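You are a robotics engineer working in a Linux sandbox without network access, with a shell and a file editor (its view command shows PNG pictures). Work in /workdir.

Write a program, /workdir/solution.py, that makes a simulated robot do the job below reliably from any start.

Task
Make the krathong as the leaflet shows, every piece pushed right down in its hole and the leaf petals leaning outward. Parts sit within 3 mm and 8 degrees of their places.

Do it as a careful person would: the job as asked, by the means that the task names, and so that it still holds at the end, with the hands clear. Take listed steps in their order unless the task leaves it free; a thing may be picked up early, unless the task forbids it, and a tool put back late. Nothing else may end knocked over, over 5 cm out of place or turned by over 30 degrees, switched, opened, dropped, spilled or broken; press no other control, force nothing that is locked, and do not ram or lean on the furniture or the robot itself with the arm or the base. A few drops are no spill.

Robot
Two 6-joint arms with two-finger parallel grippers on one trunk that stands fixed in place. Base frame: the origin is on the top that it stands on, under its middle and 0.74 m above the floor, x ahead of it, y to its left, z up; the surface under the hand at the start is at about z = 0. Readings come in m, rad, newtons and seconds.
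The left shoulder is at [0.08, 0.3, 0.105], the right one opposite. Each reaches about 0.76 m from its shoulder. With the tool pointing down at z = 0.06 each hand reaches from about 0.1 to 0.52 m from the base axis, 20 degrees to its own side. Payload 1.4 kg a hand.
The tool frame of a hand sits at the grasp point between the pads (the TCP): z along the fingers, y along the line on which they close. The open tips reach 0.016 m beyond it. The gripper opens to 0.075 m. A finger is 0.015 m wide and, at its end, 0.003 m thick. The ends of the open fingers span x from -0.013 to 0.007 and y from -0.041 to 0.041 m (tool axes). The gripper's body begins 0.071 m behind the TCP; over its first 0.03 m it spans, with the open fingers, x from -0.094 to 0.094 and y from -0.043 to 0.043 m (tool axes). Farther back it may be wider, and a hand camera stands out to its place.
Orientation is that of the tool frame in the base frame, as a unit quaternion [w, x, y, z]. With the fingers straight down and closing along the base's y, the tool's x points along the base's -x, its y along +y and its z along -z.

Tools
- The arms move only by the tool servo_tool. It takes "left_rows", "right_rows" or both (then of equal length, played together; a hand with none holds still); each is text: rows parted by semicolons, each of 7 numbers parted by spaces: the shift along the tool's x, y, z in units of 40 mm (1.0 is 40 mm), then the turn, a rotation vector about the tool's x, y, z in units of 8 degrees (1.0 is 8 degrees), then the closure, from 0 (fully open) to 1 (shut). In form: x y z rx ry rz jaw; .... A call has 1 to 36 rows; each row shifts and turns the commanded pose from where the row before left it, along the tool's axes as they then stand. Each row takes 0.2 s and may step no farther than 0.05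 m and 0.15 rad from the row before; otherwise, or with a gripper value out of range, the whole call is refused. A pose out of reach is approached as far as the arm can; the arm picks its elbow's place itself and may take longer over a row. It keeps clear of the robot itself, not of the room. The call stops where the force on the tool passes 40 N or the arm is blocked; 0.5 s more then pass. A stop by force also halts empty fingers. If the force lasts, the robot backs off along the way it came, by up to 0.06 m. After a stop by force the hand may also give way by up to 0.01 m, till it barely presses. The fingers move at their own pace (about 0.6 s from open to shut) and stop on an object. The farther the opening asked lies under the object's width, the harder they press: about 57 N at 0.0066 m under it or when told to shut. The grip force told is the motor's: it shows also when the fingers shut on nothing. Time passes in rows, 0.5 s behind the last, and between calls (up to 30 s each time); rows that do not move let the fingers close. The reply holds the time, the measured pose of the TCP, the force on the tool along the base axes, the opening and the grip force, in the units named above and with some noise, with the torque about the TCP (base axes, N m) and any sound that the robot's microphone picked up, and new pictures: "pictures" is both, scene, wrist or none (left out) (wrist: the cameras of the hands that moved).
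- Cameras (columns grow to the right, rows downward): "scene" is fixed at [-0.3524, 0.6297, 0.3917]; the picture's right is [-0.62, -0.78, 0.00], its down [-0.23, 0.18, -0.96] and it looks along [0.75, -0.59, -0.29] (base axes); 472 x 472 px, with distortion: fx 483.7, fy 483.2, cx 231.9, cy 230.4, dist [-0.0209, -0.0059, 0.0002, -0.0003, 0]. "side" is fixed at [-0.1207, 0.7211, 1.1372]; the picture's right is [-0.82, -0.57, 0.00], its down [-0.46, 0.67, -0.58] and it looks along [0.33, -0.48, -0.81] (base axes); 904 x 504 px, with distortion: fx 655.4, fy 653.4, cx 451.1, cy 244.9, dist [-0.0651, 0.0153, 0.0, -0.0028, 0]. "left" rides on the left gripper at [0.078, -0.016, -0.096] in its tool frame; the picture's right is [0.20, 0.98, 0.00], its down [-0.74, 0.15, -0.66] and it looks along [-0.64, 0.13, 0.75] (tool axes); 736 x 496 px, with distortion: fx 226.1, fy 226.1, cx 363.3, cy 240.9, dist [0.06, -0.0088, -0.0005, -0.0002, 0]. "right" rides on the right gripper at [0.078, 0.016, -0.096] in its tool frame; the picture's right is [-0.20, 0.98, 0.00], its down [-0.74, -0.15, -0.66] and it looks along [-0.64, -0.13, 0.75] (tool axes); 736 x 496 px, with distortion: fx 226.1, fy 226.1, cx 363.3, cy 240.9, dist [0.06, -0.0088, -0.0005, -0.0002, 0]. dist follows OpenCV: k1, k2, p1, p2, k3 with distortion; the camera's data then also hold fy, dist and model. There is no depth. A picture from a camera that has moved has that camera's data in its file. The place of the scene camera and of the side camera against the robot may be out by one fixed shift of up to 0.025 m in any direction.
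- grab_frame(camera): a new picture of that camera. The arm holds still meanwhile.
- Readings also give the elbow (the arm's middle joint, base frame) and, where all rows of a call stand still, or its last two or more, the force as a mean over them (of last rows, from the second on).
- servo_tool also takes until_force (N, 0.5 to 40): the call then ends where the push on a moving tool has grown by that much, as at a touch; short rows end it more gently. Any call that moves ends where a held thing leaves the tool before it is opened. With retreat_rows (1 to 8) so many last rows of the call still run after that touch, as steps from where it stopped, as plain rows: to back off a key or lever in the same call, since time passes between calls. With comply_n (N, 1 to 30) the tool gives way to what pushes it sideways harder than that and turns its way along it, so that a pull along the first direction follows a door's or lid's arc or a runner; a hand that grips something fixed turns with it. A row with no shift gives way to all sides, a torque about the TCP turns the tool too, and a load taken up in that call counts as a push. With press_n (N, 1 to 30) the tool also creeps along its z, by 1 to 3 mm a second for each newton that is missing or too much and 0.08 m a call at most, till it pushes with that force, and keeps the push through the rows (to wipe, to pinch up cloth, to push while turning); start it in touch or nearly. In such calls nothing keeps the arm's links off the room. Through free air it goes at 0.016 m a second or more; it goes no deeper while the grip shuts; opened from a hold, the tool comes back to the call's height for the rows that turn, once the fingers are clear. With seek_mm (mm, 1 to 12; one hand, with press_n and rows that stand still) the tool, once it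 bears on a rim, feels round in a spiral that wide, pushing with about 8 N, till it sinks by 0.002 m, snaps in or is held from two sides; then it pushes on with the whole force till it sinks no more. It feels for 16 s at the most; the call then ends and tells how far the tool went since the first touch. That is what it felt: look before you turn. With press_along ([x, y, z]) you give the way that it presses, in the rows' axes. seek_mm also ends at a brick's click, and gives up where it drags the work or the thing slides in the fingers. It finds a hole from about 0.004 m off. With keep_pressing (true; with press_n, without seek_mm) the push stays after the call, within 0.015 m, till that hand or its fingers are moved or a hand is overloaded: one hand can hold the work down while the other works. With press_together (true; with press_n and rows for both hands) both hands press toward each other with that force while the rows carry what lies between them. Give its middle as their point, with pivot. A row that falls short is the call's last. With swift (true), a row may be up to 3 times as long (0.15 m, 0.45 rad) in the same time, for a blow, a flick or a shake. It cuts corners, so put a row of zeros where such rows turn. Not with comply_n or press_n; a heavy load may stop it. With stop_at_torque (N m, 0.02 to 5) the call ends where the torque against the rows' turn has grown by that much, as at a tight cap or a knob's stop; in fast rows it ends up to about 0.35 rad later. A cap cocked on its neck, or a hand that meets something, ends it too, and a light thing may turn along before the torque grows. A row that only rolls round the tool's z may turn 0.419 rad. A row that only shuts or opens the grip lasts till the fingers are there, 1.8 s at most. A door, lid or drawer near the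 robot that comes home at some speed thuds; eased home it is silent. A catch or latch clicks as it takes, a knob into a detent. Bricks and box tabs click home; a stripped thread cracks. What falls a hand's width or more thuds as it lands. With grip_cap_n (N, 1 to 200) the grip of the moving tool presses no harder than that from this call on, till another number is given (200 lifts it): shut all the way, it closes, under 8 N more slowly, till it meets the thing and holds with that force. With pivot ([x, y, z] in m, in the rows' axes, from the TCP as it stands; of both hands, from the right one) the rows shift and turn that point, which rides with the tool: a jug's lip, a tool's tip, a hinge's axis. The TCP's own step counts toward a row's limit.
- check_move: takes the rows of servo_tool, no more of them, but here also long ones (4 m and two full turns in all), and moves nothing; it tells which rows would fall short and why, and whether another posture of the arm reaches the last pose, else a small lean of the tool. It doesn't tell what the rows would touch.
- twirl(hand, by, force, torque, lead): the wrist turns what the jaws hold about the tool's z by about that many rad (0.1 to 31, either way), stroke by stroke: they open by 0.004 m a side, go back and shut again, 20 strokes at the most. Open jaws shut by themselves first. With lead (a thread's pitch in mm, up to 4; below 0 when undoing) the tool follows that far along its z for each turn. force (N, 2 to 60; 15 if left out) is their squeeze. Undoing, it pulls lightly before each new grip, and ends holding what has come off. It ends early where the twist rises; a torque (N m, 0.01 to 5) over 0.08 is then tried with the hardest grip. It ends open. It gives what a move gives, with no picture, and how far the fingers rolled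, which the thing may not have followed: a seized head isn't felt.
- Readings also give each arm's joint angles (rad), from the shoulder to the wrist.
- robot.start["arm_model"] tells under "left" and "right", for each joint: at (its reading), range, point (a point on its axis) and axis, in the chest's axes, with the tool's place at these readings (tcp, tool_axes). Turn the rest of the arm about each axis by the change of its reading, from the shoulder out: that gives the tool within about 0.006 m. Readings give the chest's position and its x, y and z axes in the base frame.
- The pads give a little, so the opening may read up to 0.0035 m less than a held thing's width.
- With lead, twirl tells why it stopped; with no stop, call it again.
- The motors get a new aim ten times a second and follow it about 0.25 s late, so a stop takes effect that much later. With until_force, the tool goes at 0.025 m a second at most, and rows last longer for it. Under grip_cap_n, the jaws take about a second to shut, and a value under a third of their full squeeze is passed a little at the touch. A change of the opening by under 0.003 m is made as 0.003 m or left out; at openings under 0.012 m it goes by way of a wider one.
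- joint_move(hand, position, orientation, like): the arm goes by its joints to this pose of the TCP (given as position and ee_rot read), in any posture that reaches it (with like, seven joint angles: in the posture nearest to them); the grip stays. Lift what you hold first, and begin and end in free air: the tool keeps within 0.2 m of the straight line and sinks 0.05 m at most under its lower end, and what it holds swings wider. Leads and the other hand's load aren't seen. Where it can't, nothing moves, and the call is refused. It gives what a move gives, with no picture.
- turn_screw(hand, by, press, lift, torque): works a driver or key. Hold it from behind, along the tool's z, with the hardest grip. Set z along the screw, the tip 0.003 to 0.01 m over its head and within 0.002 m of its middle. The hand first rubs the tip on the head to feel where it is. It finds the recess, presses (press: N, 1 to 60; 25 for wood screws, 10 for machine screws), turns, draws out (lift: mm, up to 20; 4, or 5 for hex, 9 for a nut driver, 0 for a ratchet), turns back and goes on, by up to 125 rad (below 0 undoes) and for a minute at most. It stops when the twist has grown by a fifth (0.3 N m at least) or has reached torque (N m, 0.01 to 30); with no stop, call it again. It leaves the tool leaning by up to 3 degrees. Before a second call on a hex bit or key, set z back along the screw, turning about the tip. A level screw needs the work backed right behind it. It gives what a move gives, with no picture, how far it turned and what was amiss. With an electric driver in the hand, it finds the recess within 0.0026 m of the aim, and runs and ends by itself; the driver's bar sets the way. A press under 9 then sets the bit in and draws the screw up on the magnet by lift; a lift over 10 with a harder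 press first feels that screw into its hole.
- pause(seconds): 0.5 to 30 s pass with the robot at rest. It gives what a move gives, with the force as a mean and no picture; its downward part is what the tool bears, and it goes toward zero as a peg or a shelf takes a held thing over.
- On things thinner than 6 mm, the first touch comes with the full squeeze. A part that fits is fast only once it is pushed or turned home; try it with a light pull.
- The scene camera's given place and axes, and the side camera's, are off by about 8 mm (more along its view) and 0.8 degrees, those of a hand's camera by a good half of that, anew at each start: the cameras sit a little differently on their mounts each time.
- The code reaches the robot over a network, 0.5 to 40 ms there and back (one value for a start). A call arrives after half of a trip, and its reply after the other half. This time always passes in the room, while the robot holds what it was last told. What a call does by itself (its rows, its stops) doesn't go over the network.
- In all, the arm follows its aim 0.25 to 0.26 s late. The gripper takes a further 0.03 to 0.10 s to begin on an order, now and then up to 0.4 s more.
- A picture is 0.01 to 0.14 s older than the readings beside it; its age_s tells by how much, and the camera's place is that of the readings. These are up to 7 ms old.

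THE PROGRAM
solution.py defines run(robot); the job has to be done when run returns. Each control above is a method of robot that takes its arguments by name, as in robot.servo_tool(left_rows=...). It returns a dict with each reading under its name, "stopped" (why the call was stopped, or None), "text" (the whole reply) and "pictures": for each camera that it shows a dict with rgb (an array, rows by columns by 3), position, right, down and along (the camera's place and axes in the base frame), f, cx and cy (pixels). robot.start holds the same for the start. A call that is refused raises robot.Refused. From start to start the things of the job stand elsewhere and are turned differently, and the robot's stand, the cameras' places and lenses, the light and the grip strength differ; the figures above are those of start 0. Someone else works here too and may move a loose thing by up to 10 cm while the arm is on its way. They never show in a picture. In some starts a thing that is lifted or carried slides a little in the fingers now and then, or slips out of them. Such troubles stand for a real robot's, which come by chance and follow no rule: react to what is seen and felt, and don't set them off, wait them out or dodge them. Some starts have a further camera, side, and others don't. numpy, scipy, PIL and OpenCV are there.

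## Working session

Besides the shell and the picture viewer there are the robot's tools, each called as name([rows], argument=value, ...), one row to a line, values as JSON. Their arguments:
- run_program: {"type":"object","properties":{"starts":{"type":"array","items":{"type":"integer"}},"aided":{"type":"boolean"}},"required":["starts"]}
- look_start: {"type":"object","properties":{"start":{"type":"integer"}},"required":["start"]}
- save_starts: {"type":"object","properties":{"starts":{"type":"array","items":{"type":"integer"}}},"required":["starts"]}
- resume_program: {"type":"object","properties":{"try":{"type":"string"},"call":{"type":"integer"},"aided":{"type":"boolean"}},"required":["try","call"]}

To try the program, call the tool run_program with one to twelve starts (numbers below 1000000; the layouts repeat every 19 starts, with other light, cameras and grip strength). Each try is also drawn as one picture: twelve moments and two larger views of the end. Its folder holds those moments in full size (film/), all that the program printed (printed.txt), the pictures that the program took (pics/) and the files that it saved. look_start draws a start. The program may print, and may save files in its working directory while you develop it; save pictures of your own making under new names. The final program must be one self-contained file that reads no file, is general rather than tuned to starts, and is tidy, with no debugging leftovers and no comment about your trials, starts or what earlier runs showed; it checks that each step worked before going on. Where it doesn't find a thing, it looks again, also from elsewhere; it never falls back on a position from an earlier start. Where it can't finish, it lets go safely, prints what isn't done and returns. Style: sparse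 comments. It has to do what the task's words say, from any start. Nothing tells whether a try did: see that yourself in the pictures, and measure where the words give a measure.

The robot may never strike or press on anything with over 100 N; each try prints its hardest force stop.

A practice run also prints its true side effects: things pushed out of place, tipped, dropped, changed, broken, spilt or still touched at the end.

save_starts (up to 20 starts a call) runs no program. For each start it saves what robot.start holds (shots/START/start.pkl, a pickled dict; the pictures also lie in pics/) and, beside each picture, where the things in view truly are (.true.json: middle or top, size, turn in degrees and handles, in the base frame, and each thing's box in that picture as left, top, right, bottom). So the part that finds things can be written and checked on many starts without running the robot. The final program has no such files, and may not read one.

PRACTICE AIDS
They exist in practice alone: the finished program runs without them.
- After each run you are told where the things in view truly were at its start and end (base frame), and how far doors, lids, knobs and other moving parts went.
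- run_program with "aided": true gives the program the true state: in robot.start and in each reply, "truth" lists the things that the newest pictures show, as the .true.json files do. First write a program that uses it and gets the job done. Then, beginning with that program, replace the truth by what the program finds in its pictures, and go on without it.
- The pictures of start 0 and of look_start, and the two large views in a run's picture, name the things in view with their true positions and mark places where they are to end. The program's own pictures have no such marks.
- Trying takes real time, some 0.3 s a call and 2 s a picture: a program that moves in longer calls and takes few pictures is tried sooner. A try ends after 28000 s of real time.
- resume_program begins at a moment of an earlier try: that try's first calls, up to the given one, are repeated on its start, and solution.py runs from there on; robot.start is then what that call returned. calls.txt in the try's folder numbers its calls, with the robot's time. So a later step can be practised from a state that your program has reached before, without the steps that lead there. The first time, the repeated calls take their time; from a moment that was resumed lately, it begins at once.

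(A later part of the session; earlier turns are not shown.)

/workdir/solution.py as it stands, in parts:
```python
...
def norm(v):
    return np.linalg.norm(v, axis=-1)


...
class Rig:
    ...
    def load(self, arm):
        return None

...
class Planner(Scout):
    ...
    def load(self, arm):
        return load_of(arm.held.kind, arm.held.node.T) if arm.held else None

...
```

run_program(starts=[104,105,106,107,108,109,110,111,112,113,114,115])

```text
start 104: the program ran to its end; ended at 2727 s after 2285 calls; force stops 0; side effects: none; picture: runs/054_start104/film.png
truly, at the start (base frame, m): krathong base middle [0.355, -0.105, 0.02], turned -90.0 degrees; marigold flower middle [0.283, -0.277, 0.032], turned 169.0 degrees; marigold flower middle [0.27, -0.405, 0.035], turned -90.0 degrees; marigold flower middle [0.195, -0.472, 0.023], turned 48.0 degrees; globe amaranth flower middle [0.43, -0.242, 0.022], turned 45.0 degrees; globe amaranth flower middle [0.328, -0.533, 0.031], turned -89.0 degrees; globe amaranth flower middle [0.299, -0.338, 0.031], turned -83.0 degrees; folded leaf petal middle [0.221, 0.318, 0.016], turned -3.0 degrees; folded leaf petal middle [0.277, 0.195, 0.056], turned -90.0 degrees; folded leaf petal middle [0.277, 0.11, 0.056], turned -90.0 degrees; folded leaf petal middle [0.347, 0.32, 0.056], turned -131.0 degrees; folded leaf petal middle [0.362, 0.195, 0.056], turned -90.0 degrees; folded leaf petal middle [0.362, 0.11, 0.056], turned -90.0 degrees; folded leaf petal middle [0.438, 0.291, 0.033], turned -115.0 degrees; folded leaf petal middle [0.503, 0.201, 0.013], turned -146.0 degrees; folded leaf petal middle [0.384, 0.039, 0.014], turned 154.0 degrees
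truly, at the end (base frame, m): krathong base middle [0.355, -0.105, 0.02], turned -90.0 degrees; marigold flower middle [0.379, -0.147, 0.046], turned 4.0 degrees; marigold flower middle [0.379, -0.062, 0.046], turned 43.0 degrees; marigold flower middle [0.306, -0.105, 0.046], turned -158.0 degrees; globe amaranth flower middle [0.409, -0.105, 0.045], turned -25.0 degrees; globe amaranth flower middle [0.328, -0.058, 0.045], turned -134.0 degrees; globe amaranth flower middle [0.328, -0.152, 0.045], turned -10.0 degrees; folded leaf petal middle [0.443, -0.105, 0.067], turned -90.0 degrees; folded leaf petal middle [0.37, -0.192, 0.067], turned -170.0 degrees; folded leaf petal middle [0.422, -0.048, 0.067], turned -49.0 degrees; folded leaf petal middle [0.272, -0.075, 0.067], turned 70.0 degrees; folded leaf petal middle [0.423, -0.162, 0.067], turned -130.0 degrees; folded leaf petal middle [0.311, -0.028, 0.067], turned 30.0 degrees; folded leaf petal middle [0.37, -0.018, 0.067], turned -10.0 degrees; folded leaf petal middle [0.311, -0.181, 0.067], turned 150.0 degrees; folded leaf petal middle [0.272, -0.135, 0.067], turned 110.0 degrees
Setback: the petal is not where it was
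Setback: the petal has left the fingers
The krathong is made.

start 105: the program ran to its end; ended at 2387 s after 1690 calls; force stops 0; side effects: none; picture: runs/054_start105/film.png
truly, at the start (base frame, m): krathong base middle [0.328, 0.002, 0.02], turned 17.0 degrees; marigold flower middle [0.402, -0.386, 0.032], turned -173.0 degrees; marigold flower middle [0.228, -0.386, 0.032], turned -172.0 degrees; marigold flower middle [0.203, -0.285, 0.023], turned -160.0 degrees; globe amaranth flower middle [0.48, -0.139, 0.022], turned 179.0 degrees; globe amaranth flower middle [0.29, -0.42, 0.031], turned -27.0 degrees; globe amaranth flower middle [0.316, -0.23, 0.031], turned 178.0 degrees; folded leaf petal middle [0.226, 0.378, 0.013], turned -31.0 degrees; folded leaf petal middle [0.206, 0.25, 0.012], turned -42.0 degrees; folded leaf petal middle [0.234, 0.196, 0.016], turned 164.0 degrees; folded leaf petal middle [0.362, 0.38, 0.056], turned -90.0 degrees; folded leaf petal middle [0.362, 0.295, 0.056], turned -90.0 degrees; folded leaf petal middle [0.355, 0.207, 0.033], turned -96.0 degrees; folded leaf petal middle [0.497, 0.387, 0.015], turned -136.0 degrees; folded leaf petal middle [0.498, 0.273, 0.014], turned -90.0 degrees; folded leaf petal middle [0.447, 0.21, 0.056], turned -90.0 degrees
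truly, at the end (base frame, m): krathong base middle [0.328, 0.002, 0.02], turned 17.0 degrees; marigold flower middle [0.361, 0.038, 0.046], turned -113.0 degrees; marigold flower middle [0.343, -0.045, 0.046], turned -94.0 degrees; marigold flower middle [0.28, 0.012, 0.046], turned -68.0 degrees; globe amaranth flower middle [0.381, -0.01, 0.045], turned 5.0 degrees; globe amaranth flower middle [0.312, 0.053, 0.045], turned 66.0 degrees; globe amaranth flower middle [0.292, -0.038, 0.045], turned -122.0 degrees; folded leaf petal middle [0.268, -0.063, 0.067], turned 137.0 degrees; folded leaf petal middle [0.254, 0.05, 0.067], turned 57.0 degrees; folded leaf petal middle [0.382, -0.069, 0.067], turned -143.0 degrees; folded leaf petal middle [0.407, 0.042, 0.067], turned -63.0 degrees; folded leaf petal middle [0.241, -0.009, 0.067], turned 97.0 degrees; folded leaf petal middle [0.414, -0.018, 0.067], turned -103.0 degrees; folded leaf petal middle [0.302, 0.086, 0.067], turned 17.0 degrees; folded leaf petal middle [0.362, 0.083, 0.067], turned -23.0 degrees; folded leaf petal middle [0.324, -0.087, 0.067], turned 177.0 degrees
Setback: the petal has left the fingers
The krathong is made.

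start 106: the program ran to its end; ended at 2519 s after 1734 calls; force stops 0; side effects: none; picture: runs/054_start106/film.png
truly, at the start (base frame, m): krathong base middle [0.276, -0.087, 0.02], turned 83.0 degrees; marigold flower middle [0.242, -0.51, 0.023], turned -111.0 degrees; marigold flower middle [0.152, -0.399, 0.023], turned 144.0 degrees; marigold flower middle [0.22, -0.435, 0.035], turned -90.0 degrees; globe amaranth flower middle [0.333, -0.266, 0.031], turned -59.0 degrees; globe amaranth flower middle [0.269, -0.326, 0.021], turned 103.0 degrees; globe amaranth flower middle [0.283, -0.295, 0.031], turned -70.0 degrees; folded leaf petal middle [0.184, 0.249, 0.013], turned -179.0 degrees; folded leaf petal middle [0.134, 0.244, 0.004], turned -3.0 degrees; folded leaf petal middle [0.182, 0.063, 0.004], turned 111.0 degrees; folded leaf petal middle [0.312, 0.33, 0.056], turned -90.0 degrees; folded leaf petal middle [0.312, 0.245, 0.056], turned -90.0 degrees; folded leaf petal middle [0.368, 0.075, 0.004], turned -82.0 degrees; folded leaf petal middle [0.431, 0.354, 0.013], turned -180.0 degrees; folded leaf petal middle [0.375, 0.236, 0.032], turned -90.0 degrees; folded leaf petal middle [0.397, 0.16, 0.056], turned -90.0 degrees
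truly, at the end (base frame, m): krathong base middle [0.276, -0.087, 0.02], turned 83.0 degrees; marigold flower middle [0.257, -0.042, 0.046], turned -27.0 degrees; marigold flower middle [0.247, -0.126, 0.046], turned -157.0 degrees; marigold flower middle [0.325, -0.093, 0.046], turned -33.0 degrees; globe amaranth flower middle [0.223, -0.081, 0.045], turned 29.0 degrees; globe amaranth flower middle [0.309, -0.044, 0.045], turned -154.0 degrees; globe amaranth flower middle [0.298, -0.137, 0.045], turned 43.0 degrees; folded leaf petal middle [0.251, -0.171, 0.067], turned 164.0 degrees; folded leaf petal middle [0.355, -0.126, 0.067], turned -117.0 degrees; folded leaf petal middle [0.271, 0.001, 0.067], turned 4.0 degrees; folded leaf petal middle [0.33, -0.016, 0.067], turned -38.0 degrees; folded leaf petal middle [0.189, -0.077, 0.067], turned 83.0 degrees; folded leaf petal middle [0.363, -0.066, 0.067], turned -77.0 degrees; folded leaf petal middle [0.216, -0.023, 0.067], turned 43.0 degrees; folded leaf petal middle [0.312, -0.168, 0.067], turned -157.0 degrees; folded leaf petal middle [0.203, -0.136, 0.067], turned 123.0 degrees
The krathong is made.

start 107: the program ran to its end; ended at 3017 s after 2245 calls; force stops 0; side effects: none; picture: runs/054_start107/film.png
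truly, at the start (base frame, m): krathong base middle [0.302, -0.022, 0.02], turned 92.0 degrees; marigold flower middle [0.403, -0.387, 0.027], turned 97.0 degrees; marigold flower middle [0.27, -0.305, 0.035], turned -90.0 degrees; marigold flower middle [0.222, -0.382, 0.032], turned 174.0 degrees; globe amaranth flower middle [0.476, -0.137, 0.022], turned 151.0 degrees; globe amaranth flower middle [0.384, -0.231, 0.031], turned 1.0 degrees; globe amaranth flower middle [0.271, -0.559, 0.01], turned -6.0 degrees; folded leaf petal middle [0.226, 0.401, 0.013], turned -45.0 degrees; folded leaf petal middle [0.234, 0.306, 0.016], turned 165.0 degrees; folded leaf petal middle [0.207, 0.22, 0.013], turned 154.0 degrees; folded leaf petal middle [0.362, 0.38, 0.056], turned -90.0 degrees; folded leaf petal middle [0.362, 0.295, 0.056], turned -90.0 degrees; folded leaf petal middle [0.393, 0.137, 0.014], turned -119.0 degrees; folded leaf petal middle [0.429, 0.451, 0.014], turned 67.0 degrees; folded leaf petal middle [0.503, 0.285, 0.013], turned 35.0 degrees; folded leaf petal middle [0.447, 0.21, 0.056], turned -90.0 degrees
truly, at the end (base frame, m): krathong base middle [0.302, -0.022, 0.02], turned 92.0 degrees; marigold flower middle [0.351, -0.021, 0.046], turned 4.0 degrees; marigold flower middle [0.276, 0.019, 0.046], turned -107.0 degrees; marigold flower middle [0.279, -0.066, 0.046], turned -168.0 degrees; globe amaranth flower middle [0.331, -0.068, 0.045], turned -41.0 degrees; globe amaranth flower middle [0.248, -0.025, 0.045], turned 81.0 degrees; globe amaranth flower middle [0.327, 0.025, 0.045], turned 125.0 degrees; folded leaf petal middle [0.214, -0.026, 0.067], turned 92.0 degrees; folded leaf petal middle [0.384, 0.011, 0.067], turned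 -68.0 degrees; folded leaf petal middle [0.232, 0.032, 0.067], turned 52.0 degrees; folded leaf petal middle [0.291, -0.11, 0.067], turned 173.0 degrees; folded leaf petal middle [0.386, -0.049, 0.067], turned -108.0 degrees; folded leaf petal middle [0.349, -0.097, 0.067], turned -147.0 degrees; folded leaf petal middle [0.237, -0.082, 0.067], turned 133.0 degrees; folded leaf petal middle [0.283, 0.064, 0.067], turned 12.0 degrees; folded leaf petal middle [0.343, 0.055, 0.067], turned -28.0 degrees
Setback: the petal is not where it was
The krathong is made.

start 108: the program ran to its end; ended at 4028 s after 2993 calls; force stops 0; side effects: none; picture: runs/054_start108/film.png
truly, at the start (base frame, m): krathong base middle [0.339, -0.04, 0.02], turned -97.0 degrees; marigold flower middle [0.239, -0.201, 0.023], turned 77.0 degrees; marigold flower middle [0.191, -0.355, 0.032], turned 69.0 degrees; marigold flower middle [0.171, -0.444, 0.032], turned -141.0 degrees; globe amaranth flower middle [0.33, -0.244, 0.031], turned 78.0 degrees; globe amaranth flower middle [0.342, -0.324, 0.031], turned -107.0 degrees; globe amaranth flower middle [0.345, -0.402, 0.031], turned 149.0 degrees; folded leaf petal middle [0.246, 0.416, 0.008], turned -34.0 degrees; folded leaf petal middle [0.217, 0.235, 0.056], turned -92.0 degrees; folded leaf petal middle [0.216, 0.062, 0.004], turned -72.0 degrees; folded leaf petal middle [0.333, 0.275, 0.013], turned 148.0 degrees; folded leaf petal middle [0.337, 0.208, 0.013], turned 168.0 degrees; folded leaf petal middle [0.296, 0.071, 0.007], turned 98.0 degrees; folded leaf petal middle [0.437, 0.359, 0.013], turned 21.0 degrees; folded leaf petal middle [0.433, 0.228, 0.016], turned -105.0 degrees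; folded leaf petal middle [0.438, 0.099, 0.01], turned -152.0 degrees
truly, at the end (base frame, m): krathong base middle [0.34, -0.044, 0.02], turned -97.0 degrees; marigold flower middle [0.358, -0.089, 0.046], turned 97.0 degrees; marigold flower middle [0.369, -0.005, 0.046], turned -154.0 degrees; marigold flower middle [0.291, -0.037, 0.046], turned -106.0 degrees; globe amaranth flower middle [0.307, -0.087, 0.045], turned 165.0 degrees; globe amaranth flower middle [0.319, 0.006, 0.045], turned -83.0 degrees; globe amaranth flower middle [0.393, -0.051, 0.045], turned 93.0 degrees; folded leaf petal middle [0.427, -0.055, 0.067], turned -97.0 degrees; folded leaf petal middle [0.366, 0.041, 0.067], turned -18.0 degrees; folded leaf petal middle [0.261, -0.003, 0.067], turned 63.0 degrees; folded leaf petal middle [0.306, 0.038, 0.067], turned 23.0 degrees; folded leaf petal middle [0.286, -0.114, 0.067], turned 142.0 degrees; folded leaf petal middle [0.414, 0.004, 0.067], turned -58.0 degrees; folded leaf petal middle [0.344, -0.132, 0.067], turned -177.0 degrees; folded leaf petal middle [0.253, -0.063, 0.067], turned 102.0 degrees; folded leaf petal middle [0.399, -0.109, 0.067], turned -138.0 degrees
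Setback: the petal is not where it was
Setback: the petal has left the fingers
Setback: the petal is not where it was
Setback: the petal is not where it was
The krathong is made.

start 109: the program ran to its end; ended at 2612 s after 1823 calls; force stops 0; side effects: none; picture: runs/054_start109/film.png
truly, at the start (base frame, m): krathong base middle [0.335, 0.081, 0.02], turned 101.0 degrees; marigold flower middle [0.388, -0.145, 0.032], turned -69.0 degrees; marigold flower middle [0.27, -0.205, 0.035], turned -90.0 degrees; marigold flower middle [0.123, -0.267, 0.014], turned 127.0 degrees; globe amaranth flower middle [0.374, -0.081, 0.031], turned 169.0 degrees; globe amaranth flower middle [0.472, -0.269, 0.031], turned -6.0 degrees; globe amaranth flower middle [0.389, -0.195, 0.019], turned 44.0 degrees; folded leaf petal middle [0.208, 0.526, 0.013], turned -8.0 degrees; folded leaf petal middle [0.134, 0.417, 0.004], turned 80.0 degrees; folded leaf petal middle [0.262, 0.238, 0.013], turned -159.0 degrees; folded leaf petal middle [0.41, 0.46, 0.027], turned -90.0 degrees; folded leaf petal middle [0.362, 0.395, 0.056], turned -90.0 degrees; folded leaf petal middle [0.362, 0.31, 0.056], turned -90.0 degrees; folded leaf petal middle [0.435, 0.549, 0.015], turned 81.0 degrees; folded leaf petal middle [0.447, 0.395, 0.056], turned -90.0 degrees; folded leaf petal middle [0.447, 0.31, 0.056], turned -90.0 degrees
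truly, at the end (base frame, m): krathong base middle [0.335, 0.081, 0.02], turned 101.0 degrees; marigold flower middle [0.304, 0.118, 0.046], turned 18.0 degrees; marigold flower middle [0.32, 0.035, 0.046], turned -80.0 degrees; marigold flower middle [0.384, 0.09, 0.046], turned 169.0 degrees; globe amaranth flower middle [0.283, 0.071, 0.045], turned 165.0 degrees; globe amaranth flower middle [0.371, 0.04, 0.045], turned 60.0 degrees; globe amaranth flower middle [0.354, 0.132, 0.045], turned 67.0 degrees; folded leaf petal middle [0.249, 0.065, 0.067], turned 100.0 degrees; folded leaf petal middle [0.259, 0.125, 0.067], turned 60.0 degrees; folded leaf petal middle [0.305, 0.164, 0.067], turned 20.0 degrees; folded leaf petal middle [0.393, 0.014, 0.067], turned -139.0 degrees; folded leaf petal middle [0.423, 0.066, 0.067], turned -99.0 degrees; folded leaf petal middle [0.337, -0.007, 0.067], turned -179.0 degrees; folded leaf petal middle [0.412, 0.126, 0.067], turned -59.0 degrees; folded leaf petal middle [0.28, 0.013, 0.067], turned 141.0 degrees; folded leaf petal middle [0.365, 0.164, 0.067], turned -19.0 degrees
Setback: the marigold is not where it was
Setback: no clear way for the right arm
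Setback: no clear way for the right arm
Setback: the incense is not where it was
The krathong is made.

start 110: the program ran to its end; ended at 2534 s after 1973 calls; force stops 0; side effects: none; picture: runs/054_start110/film.png
truly, at the start (base frame, m): krathong base middle [0.232, -0.11, 0.02], turned -82.0 degrees; marigold flower middle [0.231, -0.265, 0.032], turned 89.0 degrees; marigold flower middle [0.22, -0.405, 0.035], turned -90.0 degrees; marigold flower middle [0.154, -0.436, 0.023], turned -71.0 degrees; globe amaranth flower middle [0.423, -0.079, 0.022], turned 148.0 degrees; globe amaranth flower middle [0.267, -0.646, 0.012], turned -1.0 degrees; globe amaranth flower middle [0.352, -0.537, 0.031], turned -63.0 degrees; folded leaf petal middle [0.191, 0.284, 0.025], turned -101.0 degrees; folded leaf petal middle [0.162, 0.202, 0.011], turned -20.0 degrees; folded leaf petal middle [0.158, 0.123, 0.011], turned -49.0 degrees; folded leaf petal middle [0.356, 0.297, 0.025], turned -131.0 degrees; folded leaf petal middle [0.33, 0.224, 0.028], turned 90.0 degrees; folded leaf petal middle [0.327, 0.037, 0.014], turned 119.0 degrees; folded leaf petal middle [0.48, 0.276, 0.008], turned -67.0 degrees; folded leaf petal middle [0.403, 0.174, 0.056], turned 97.0 degrees; folded leaf petal middle [0.409, 0.038, 0.014], turned 113.0 degrees
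truly, at the end (base frame, m): krathong base middle [0.232, -0.11, 0.02], turned -82.0 degrees; marigold flower middle [0.262, -0.148, 0.046], turned 140.0 degrees; marigold flower middle [0.25, -0.064, 0.046], turned -117.0 degrees; marigold flower middle [0.184, -0.117, 0.046], turned -28.0 degrees; globe amaranth flower middle [0.199, -0.067, 0.045], turned 90.0 degrees; globe amaranth flower middle [0.286, -0.102, 0.045], turned 54.0 degrees; globe amaranth flower middle [0.212, -0.16, 0.045], turned 41.0 degrees; folded leaf petal middle [0.154, -0.152, 0.067], turned 118.0 degrees; folded leaf petal middle [0.235, -0.022, 0.067], turned -2.0 degrees; folded leaf petal middle [0.177, -0.041, 0.067], turned 38.0 degrees; folded leaf petal middle [0.307, -0.157, 0.067], turned -122.0 degrees; folded leaf petal middle [0.319, -0.097, 0.067], turned -82.0 degrees; folded leaf petal middle [0.26, -0.194, 0.067], turned -162.0 degrees; folded leaf petal middle [0.199, -0.192, 0.067], turned 158.0 degrees; folded leaf petal middle [0.291, -0.044, 0.067], turned -42.0 degrees; folded leaf petal middle [0.146, -0.092, 0.067], turned 78.0 degrees
Setback: the fingers missed the petal
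The krathong is made.

start 111: the program ran to its end; ended at 4334 s after 2718 calls; force stops 0; side effects: none; picture: runs/054_start111/film.png
truly, at the start (base frame, m): krathong base middle [0.315, -0.129, 0.02], turned -1.0 degrees; marigold flower middle [0.365, -0.536, 0.032], turned -15.0 degrees; marigold flower middle [0.114, -0.439, 0.023], turned -45.0 degrees; marigold flower middle [0.135, -0.507, 0.014], turned -164.0 degrees; globe amaranth flower middle [0.46, -0.164, 0.022], turned -117.0 degrees; globe amaranth flower middle [0.397, -0.436, 0.031], turned -162.0 degrees; globe amaranth flower middle [0.462, -0.545, 0.031], turned -8.0 degrees; folded leaf petal middle [0.226, 0.311, 0.02], turned -67.0 degrees; folded leaf petal middle [0.184, 0.145, 0.005], turned 165.0 degrees; folded leaf petal middle [0.273, 0.107, 0.056], turned -90.0 degrees; folded leaf petal middle [0.384, 0.334, 0.016], turned -158.0 degrees; folded leaf petal middle [0.368, 0.215, 0.032], turned 90.0 degrees; folded leaf petal middle [0.338, 0.042, 0.019], turned 158.0 degrees; folded leaf petal middle [0.507, 0.309, 0.01], turned -83.0 degrees; folded leaf petal middle [0.443, 0.192, 0.056], turned -90.0 degrees; folded leaf petal middle [0.446, -0.004, 0.004], turned -172.0 degrees
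truly, at the end (base frame, m): krathong base middle [0.315, -0.129, 0.02], turned -1.0 degrees; marigold flower middle [0.273, -0.105, 0.046], turned 77.0 degrees; marigold flower middle [0.314, -0.179, 0.046], turned -180.0 degrees; marigold flower middle [0.358, -0.106, 0.046], turned 166.0 degrees; globe amaranth flower middle [0.268, -0.156, 0.045], turned -63.0 degrees; globe amaranth flower middle [0.316, -0.076, 0.045], turned -170.0 degrees; globe amaranth flower middle [0.361, -0.157, 0.045], turned -99.0 degrees; folded leaf petal middle [0.391, -0.175, 0.067], turned -120.0 degrees; folded leaf petal middle [0.316, -0.041, 0.067], turned -2.0 degrees; folded leaf petal middle [0.402, -0.116, 0.067], turned -81.0 degrees; folded leaf petal middle [0.284, -0.212, 0.067], turned 160.0 degrees; folded leaf petal middle [0.259, -0.061, 0.067], turned 39.0 degrees; folded leaf petal middle [0.344, -0.213, 0.067], turned -161.0 degrees; folded leaf petal middle [0.373, -0.063, 0.067], turned -41.0 degrees; folded leaf petal middle [0.228, -0.113, 0.067], turned 80.0 degrees; folded leaf petal middle [0.238, -0.173, 0.067], turned 119.0 degrees
Setback: the fingers missed the amaranth
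Setback: the petal is not where it was
Setback: the base or a rack has been moved
Setback: the petal is not where it was
Setback: the base or a rack has been moved
Setback: the petal is not where it was
Setback: the petal does not slide
Setback: the petal is not where it was
Setback: the petal is not where it was
Setback: the base or a rack has been moved
Setback: the base or a rack has been moved
Setback: the petal is not where it was
The krathong is made.

start 112: the program ran to its end; ended at 2399 s after 1652 calls; force stops 0; side effects: none; picture: runs/054_start112/film.png
truly, at the start (base frame, m): krathong base middle [0.277, 0.036, 0.02], turned -94.0 degrees; marigold flower middle [0.242, -0.114, 0.032], turned -157.0 degrees; marigold flower middle [0.138, -0.241, 0.023], turned -173.0 degrees; marigold flower middle [0.154, -0.333, 0.023], turned -41.0 degrees; globe amaranth flower middle [0.416, -0.016, 0.01], turned 135.0 degrees; globe amaranth flower middle [0.288, -0.399, 0.031], turned 143.0 degrees; globe amaranth flower middle [0.411, -0.385, 0.031], turned 0.0 degrees; folded leaf petal middle [0.191, 0.418, 0.024], turned -103.0 degrees; folded leaf petal middle [0.227, 0.345, 0.056], turned -90.0 degrees; folded leaf petal middle [0.182, 0.273, 0.021], turned -74.0 degrees; folded leaf petal middle [0.335, 0.419, 0.026], turned -90.0 degrees; folded leaf petal middle [0.35, 0.342, 0.016], turned 0.0 degrees; folded leaf petal middle [0.251, 0.155, 0.004], turned 132.0 degrees; folded leaf petal middle [0.37, 0.499, 0.018], turned 24.0 degrees; folded leaf petal middle [0.449, 0.331, 0.014], turned 162.0 degrees; folded leaf petal middle [0.398, 0.261, 0.056], turned -88.0 degrees
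truly, at the end (base frame, m): krathong base middle [0.278, 0.036, 0.02], turned -94.0 degrees; marigold flower middle [0.228, 0.039, 0.046], turned 143.0 degrees; marigold flower middle [0.299, -0.008, 0.046], turned -15.0 degrees; marigold flower middle [0.305, 0.077, 0.046], turned -40.0 degrees; globe amaranth flower middle [0.254, 0.084, 0.045], turned -167.0 degrees; globe amaranth flower middle [0.247, -0.009, 0.045], turned -30.0 degrees; globe amaranth flower middle [0.331, 0.032, 0.045], turned 66.0 degrees; folded leaf petal middle [0.365, 0.03, 0.067], turned -94.0 degrees; folded leaf petal middle [0.299, 0.122, 0.067], turned -14.0 degrees; folded leaf petal middle [0.341, -0.025, 0.067], turned -134.0 degrees; folded leaf petal middle [0.197, 0.072, 0.067], turned 66.0 degrees; folded leaf petal middle [0.287, -0.052, 0.067], turned -174.0 degrees; folded leaf petal middle [0.349, 0.088, 0.067], turned -54.0 degrees; folded leaf petal middle [0.239, 0.115, 0.067], turned 26.0 degrees; folded leaf petal middle [0.192, 0.011, 0.067], turned 106.0 degrees; folded leaf petal middle [0.228, -0.037, 0.067], turned 146.0 degrees
Setback: the incense is not where it was
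The krathong is made.

start 113: the program ran to its end; ended at 3001 s after 2058 calls; force stops 0; side effects: none; picture: runs/054_start113/film.png
truly, at the start (base frame, m): krathong base middle [0.312, -0.06, 0.02], turned -89.0 degrees; marigold flower middle [0.287, -0.475, 0.032], turned -43.0 degrees; marigold flower middle [0.2, -0.365, 0.032], turned -80.0 degrees; marigold flower middle [0.221, -0.434, 0.035], turned -90.0 degrees; globe amaranth flower middle [0.321, -0.19, 0.022], turned -75.0 degrees; globe amaranth flower middle [0.265, -0.199, 0.022], turned 106.0 degrees; globe amaranth flower middle [0.338, -0.402, 0.031], turned 54.0 degrees; folded leaf petal middle [0.141, 0.309, 0.004], turned -169.0 degrees; folded leaf petal middle [0.155, 0.242, 0.013], turned -156.0 degrees; folded leaf petal middle [0.151, 0.082, 0.006], turned -180.0 degrees; folded leaf petal middle [0.337, 0.338, 0.016], turned -162.0 degrees; folded leaf petal middle [0.309, 0.249, 0.056], turned -89.0 degrees; folded leaf petal middle [0.269, 0.094, 0.014], turned -125.0 degrees; folded leaf petal middle [0.445, 0.314, 0.014], turned -122.0 degrees; folded leaf petal middle [0.452, 0.242, 0.012], turned -121.0 degrees; folded leaf petal middle [0.362, 0.107, 0.013], turned 13.0 degrees
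truly, at the end (base frame, m): krathong base middle [0.312, -0.06, 0.02], turned -89.0 degrees; marigold flower middle [0.337, -0.102, 0.046], turned 31.0 degrees; marigold flower middle [0.336, -0.018, 0.046], turned 11.0 degrees; marigold flower middle [0.263, -0.061, 0.046], turned -38.0 degrees; globe amaranth flower middle [0.284, -0.014, 0.045], turned -158.0 degrees; globe amaranth flower middle [0.285, -0.107, 0.045], turned 174.0 degrees; globe amaranth flower middle [0.366, -0.06, 0.045], turned 23.0 degrees; folded leaf petal middle [0.381, -0.116, 0.067], turned -129.0 degrees; folded leaf petal middle [0.268, -0.137, 0.067], turned 151.0 degrees; folded leaf petal middle [0.379, -0.003, 0.067], turned -49.0 degrees; folded leaf petal middle [0.326, 0.027, 0.067], turned -9.0 degrees; folded leaf petal middle [0.328, -0.147, 0.067], turned -169.0 degrees; folded leaf petal middle [0.228, -0.031, 0.067], turned 71.0 degrees; folded leaf petal middle [0.229, -0.091, 0.067], turned 111.0 degrees; folded leaf petal middle [0.4, -0.059, 0.067], turned -90.0 degrees; folded leaf petal middle [0.267, 0.016, 0.067], turned 31.0 degrees
Setback: the marigold is not where it was
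The krathong is made.

start 114: the program ran to its end; ended at 2800 s after 1927 calls; force stops 0; side effects: none; picture: runs/054_start114/film.png
truly, at the start (base frame, m): krathong base middle [0.363, 0.012, 0.02], turned -91.0 degrees; marigold flower middle [0.325, -0.245, 0.032], turned -85.0 degrees; marigold flower middle [0.27, -0.305, 0.035], turned -90.0 degrees; marigold flower middle [0.202, -0.343, 0.023], turned 17.0 degrees; globe amaranth flower middle [0.335, -0.129, 0.022], turned -157.0 degrees; globe amaranth flower middle [0.474, -0.338, 0.031], turned -66.0 degrees; globe amaranth flower middle [0.397, -0.434, 0.031], turned -14.0 degrees; folded leaf petal middle [0.141, 0.356, 0.004], turned 114.0 degrees; folded leaf petal middle [0.21, 0.261, 0.013], turned -178.0 degrees; folded leaf petal middle [0.216, 0.162, 0.016], turned -170.0 degrees; folded leaf petal middle [0.339, 0.382, 0.056], turned -87.0 degrees; folded leaf petal middle [0.343, 0.297, 0.056], turned -87.0 degrees; folded leaf petal middle [0.341, 0.155, 0.024], turned -12.0 degrees; folded leaf petal middle [0.424, 0.386, 0.056], turned -87.0 degrees; folded leaf petal middle [0.483, 0.322, 0.012], turned 141.0 degrees; folded leaf petal middle [0.38, 0.185, 0.016], turned -162.0 degrees
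truly, at the end (base frame, m): krathong base middle [0.363, 0.012, 0.02], turned -91.0 degrees; marigold flower middle [0.387, -0.031, 0.046], turned 34.0 degrees; marigold flower middle [0.388, 0.054, 0.046], turned 31.0 degrees; marigold flower middle [0.314, 0.013, 0.046], turned 106.0 degrees; globe amaranth flower middle [0.335, -0.034, 0.045], turned -11.0 degrees; globe amaranth flower middle [0.417, 0.011, 0.045], turned -80.0 degrees; globe amaranth flower middle [0.337, 0.059, 0.045], turned 59.0 degrees; folded leaf petal middle [0.43, -0.046, 0.067], turned -131.0 degrees; folded leaf petal middle [0.432, 0.067, 0.067], turned -51.0 degrees; folded leaf petal middle [0.317, -0.064, 0.067], turned 149.0 degrees; folded leaf petal middle [0.377, -0.075, 0.067], turned -171.0 degrees; folded leaf petal middle [0.279, -0.017, 0.067], turned 109.0 degrees; folded leaf petal middle [0.451, 0.01, 0.067], turned -91.0 degrees; folded leaf petal middle [0.38, 0.099, 0.067], turned -11.0 degrees; folded leaf petal middle [0.32, 0.089, 0.067], turned 29.0 degrees; folded leaf petal middle [0.281, 0.043, 0.067], turned 69.0 degrees
Setback: row 5 (row 5: the arm would meet the robot's body; short by 0.007 m and 0.017 rad; no clear posture reaches the last pose from here; it does with the tool turned by [0.017, 0.244, 0.087] rad about the base axes)
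Setback: row 11 (row 11: the arm would meet the robot's body; short by 0.007 m and 0.0 rad; no clear posture reaches the last pose from here; it does with the tool turned by [0.07, 0.244, -0.035] rad about the base axes)
Setback: the incense is not where it was
Setback: row 24 (row 24: joint 4 at its end (1 is at the shoulder); short by 0.014 m and 0.035 rad; another posture of the arm reaches the last pose)
The krathong is made.

start 115: the program ran to its end; ended at 3384 s after 2492 calls; force stops 0; side effects: none; picture: runs/054_start115/film.png
truly, at the start (base frame, m): krathong base middle [0.36, -0.003, 0.02], turned -92.0 degrees; marigold flower middle [0.331, -0.378, 0.032], turned -66.0 degrees; marigold flower middle [0.197, -0.337, 0.023], turned 154.0 degrees; marigold flower middle [0.27, -0.385, 0.035], turned -90.0 degrees; globe amaranth flower middle [0.325, -0.158, 0.031], turned -146.0 degrees; globe amaranth flower middle [0.402, -0.448, 0.031], turned 93.0 degrees; globe amaranth flower middle [0.397, -0.266, 0.031], turned 49.0 degrees; folded leaf petal middle [0.213, 0.393, 0.014], turned 148.0 degrees; folded leaf petal middle [0.228, 0.296, 0.016], turned 40.0 degrees; folded leaf petal middle [0.277, 0.21, 0.056], turned -90.0 degrees; folded leaf petal middle [0.371, 0.452, 0.014], turned -59.0 degrees; folded leaf petal middle [0.394, 0.293, 0.016], turned -21.0 degrees; folded leaf petal middle [0.381, 0.139, 0.014], turned 149.0 degrees; folded leaf petal middle [0.481, 0.447, 0.016], turned -130.0 degrees; folded leaf petal middle [0.481, 0.303, 0.016], turned 4.0 degrees; folded leaf petal middle [0.441, 0.215, 0.033], turned 92.0 degrees
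truly, at the end (base frame, m): krathong base middle [0.36, -0.003, 0.02], turned -92.0 degrees; marigold flower middle [0.386, 0.039, 0.046], turned -11.0 degrees; marigold flower middle [0.311, -0.001, 0.046], turned -120.0 degrees; marigold flower middle [0.383, -0.046, 0.046], turned -39.0 degrees; globe amaranth flower middle [0.332, -0.048, 0.045], turned -167.0 degrees; globe amaranth flower middle [0.335, 0.045, 0.045], turned 116.0 degrees; globe amaranth flower middle [0.414, -0.004, 0.045], turned 27.0 degrees; folded leaf petal middle [0.319, 0.075, 0.067], turned 28.0 degrees; folded leaf petal middle [0.378, 0.084, 0.067], turned -12.0 degrees; folded leaf petal middle [0.426, -0.061, 0.067], turned -132.0 degrees; folded leaf petal middle [0.314, -0.077, 0.067], turned 149.0 degrees; folded leaf petal middle [0.449, -0.005, 0.067], turned -91.0 degrees; folded leaf petal middle [0.373, -0.09, 0.067], turned -172.0 degrees; folded leaf petal middle [0.276, -0.03, 0.067], turned 108.0 degrees; folded leaf petal middle [0.429, 0.052, 0.067], turned -52.0 degrees; folded leaf petal middle [0.278, 0.03, 0.067], turned 68.0 degrees
Setback: the petal is not where it was
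Setback: the petal has left the fingers
Setback: the petal does not slide
The krathong is made.
```

```bash
cd /workdir && cmp solution.py final_054.py && cmp solution.py runs/054_start104/solution.py && echo same; ls runs/054_start104/pics | tail -4; cd tmp && cat > w5.py <<'E'
import cv2,json,os,sys,numpy as np
B={104:(.355,-.105),105:(.328,.002),106:(.276,-.087),107:(.302,-.022),108:(.34,-.044),109:(.335,.081),110:(.232,-.11),111:(.315,-.129),112:(.278,.036),113:(.312,-.06),114:(.363,.012),115:(.36,-.003)}
ims=[]
for s,b in B.items():
    d='/workdir/runs/054_start%d/pics/'%s;fs=sorted((f for f in os.listdir(d) if f.endswith('png')),key=lambda f:int(f.split('_')[0]))[-6:];opts=[]
    for f in fs:
        j=json.load(open(d+f[:-4]+'.json'));p=np.array(j['position']);R=np.array([j['right'],j['down'],j['along']]);c=np.array([*b,.075])
        z=(c-p)/np.linalg.norm(c-p);x=np.cross(z,[0,0,1]);x/=np.linalg.norm(x);y=np.cross(z,x);g=np.linspace(-.115,.115,250);X,Y=np.meshgrid(g,g)
        P=(c+X[...,None]*x+Y[...,None]*y-p)@R.T;u=P[...,:2]/P[...,2:].clip(.01);r=(u**2).sum(-1,keepdims=True);k=j['dist']
        m=(u*(1+k[0]*r+k[1]*r*r)*j['f']+[j['cx'],j['cy']]).astype(np.float32);im=cv2.remap(cv2.imread(d+f),m,None,cv2.INTER_CUBIC)
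        im=(255*(im/255.)**.75).astype(np.uint8);mid=im[30:180,80:170].astype(int)
        hidden=(np.ptp(mid,axis=-1)<14).mean();opts.append((hidden+.5*abs(-z[2]-.65),im))
    opts.sort(key=lambda o:o[0])
    for _,im in opts[:2]: cv2.putText(im,str(s),(4,18),0,.6,(255,255,255),2);ims.append(im)
cv2.imwrite('m.png',np.vstack([np.hstack(ims[k:k+6]) for k in range(0,24,6)]));print('ok')
E
python w5.py
```

```text
same
996_left.json
996_left.png
998_right.json
998_right.png
ok
```

View /workdir/runs/054_start111/film.png

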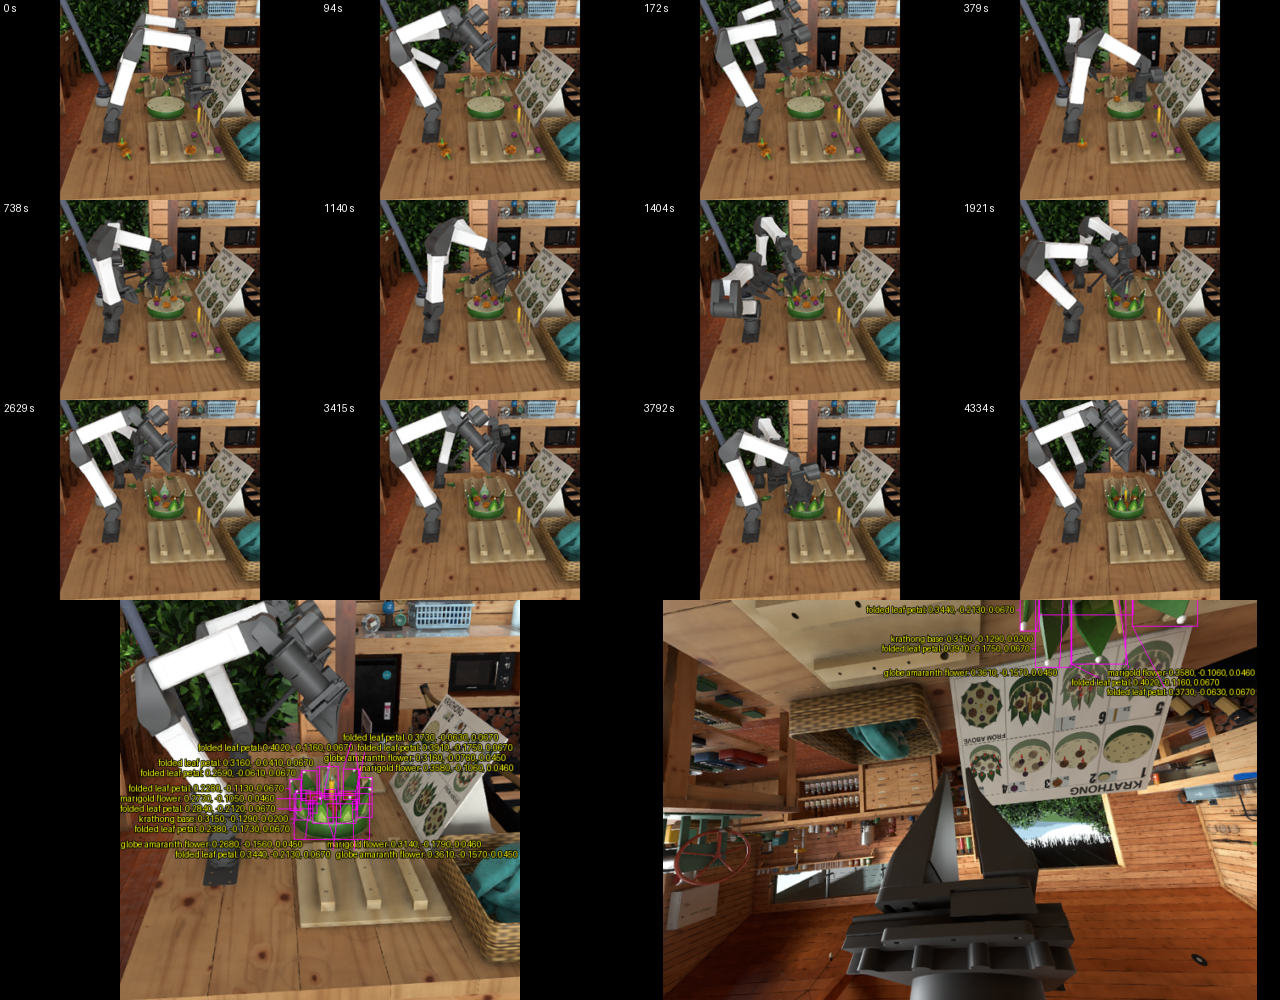

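View /workdir/tmp/m.png

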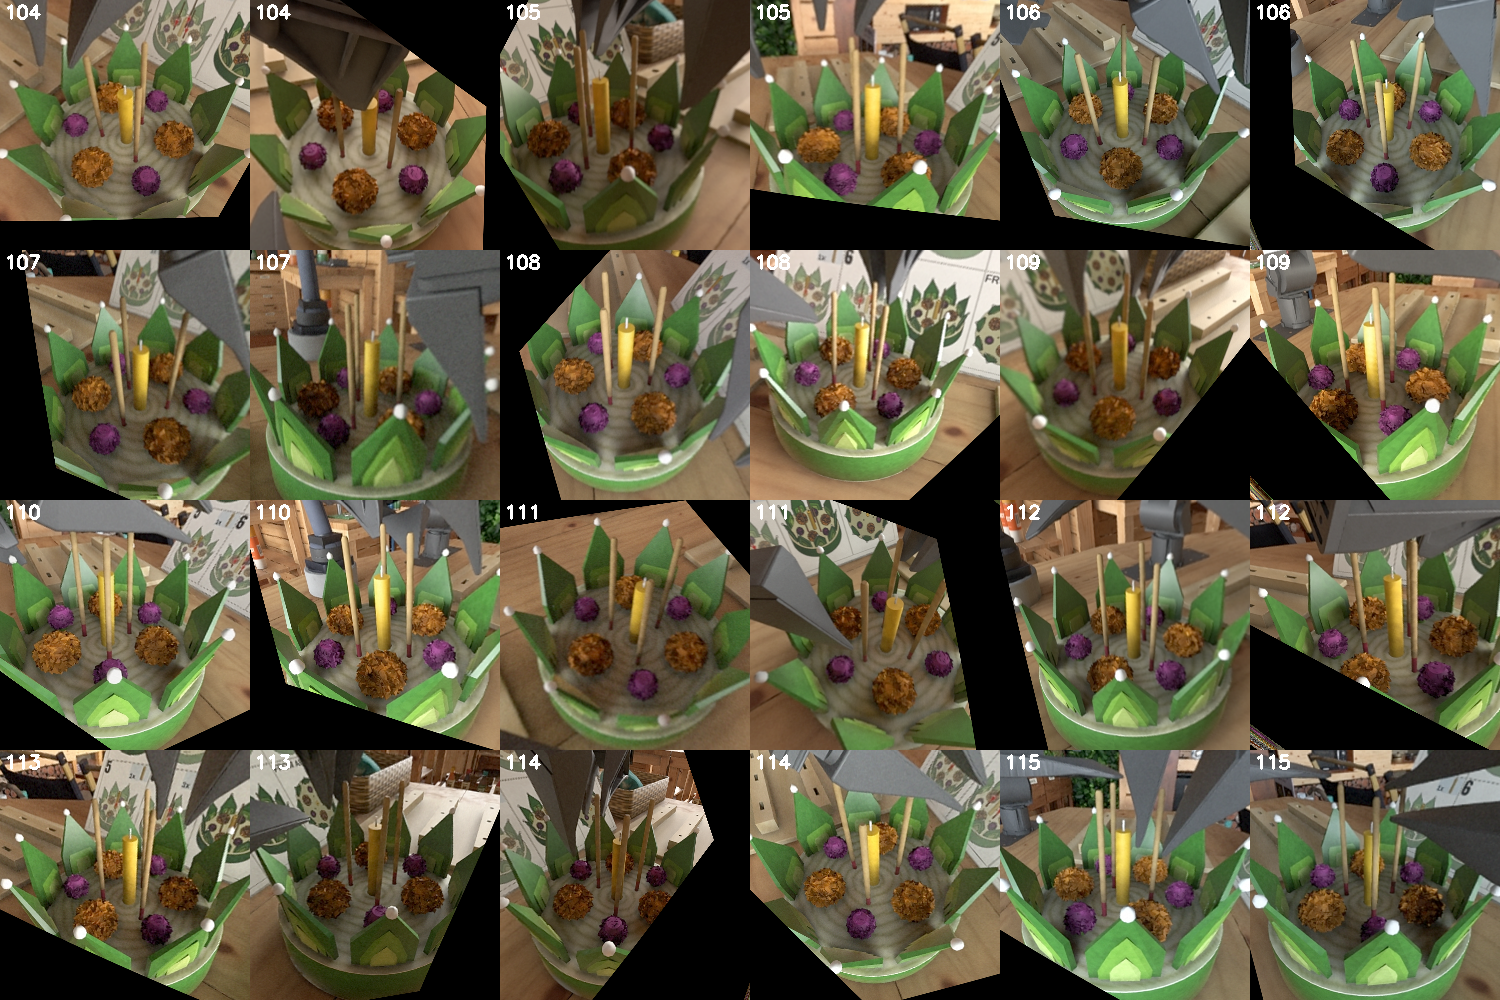

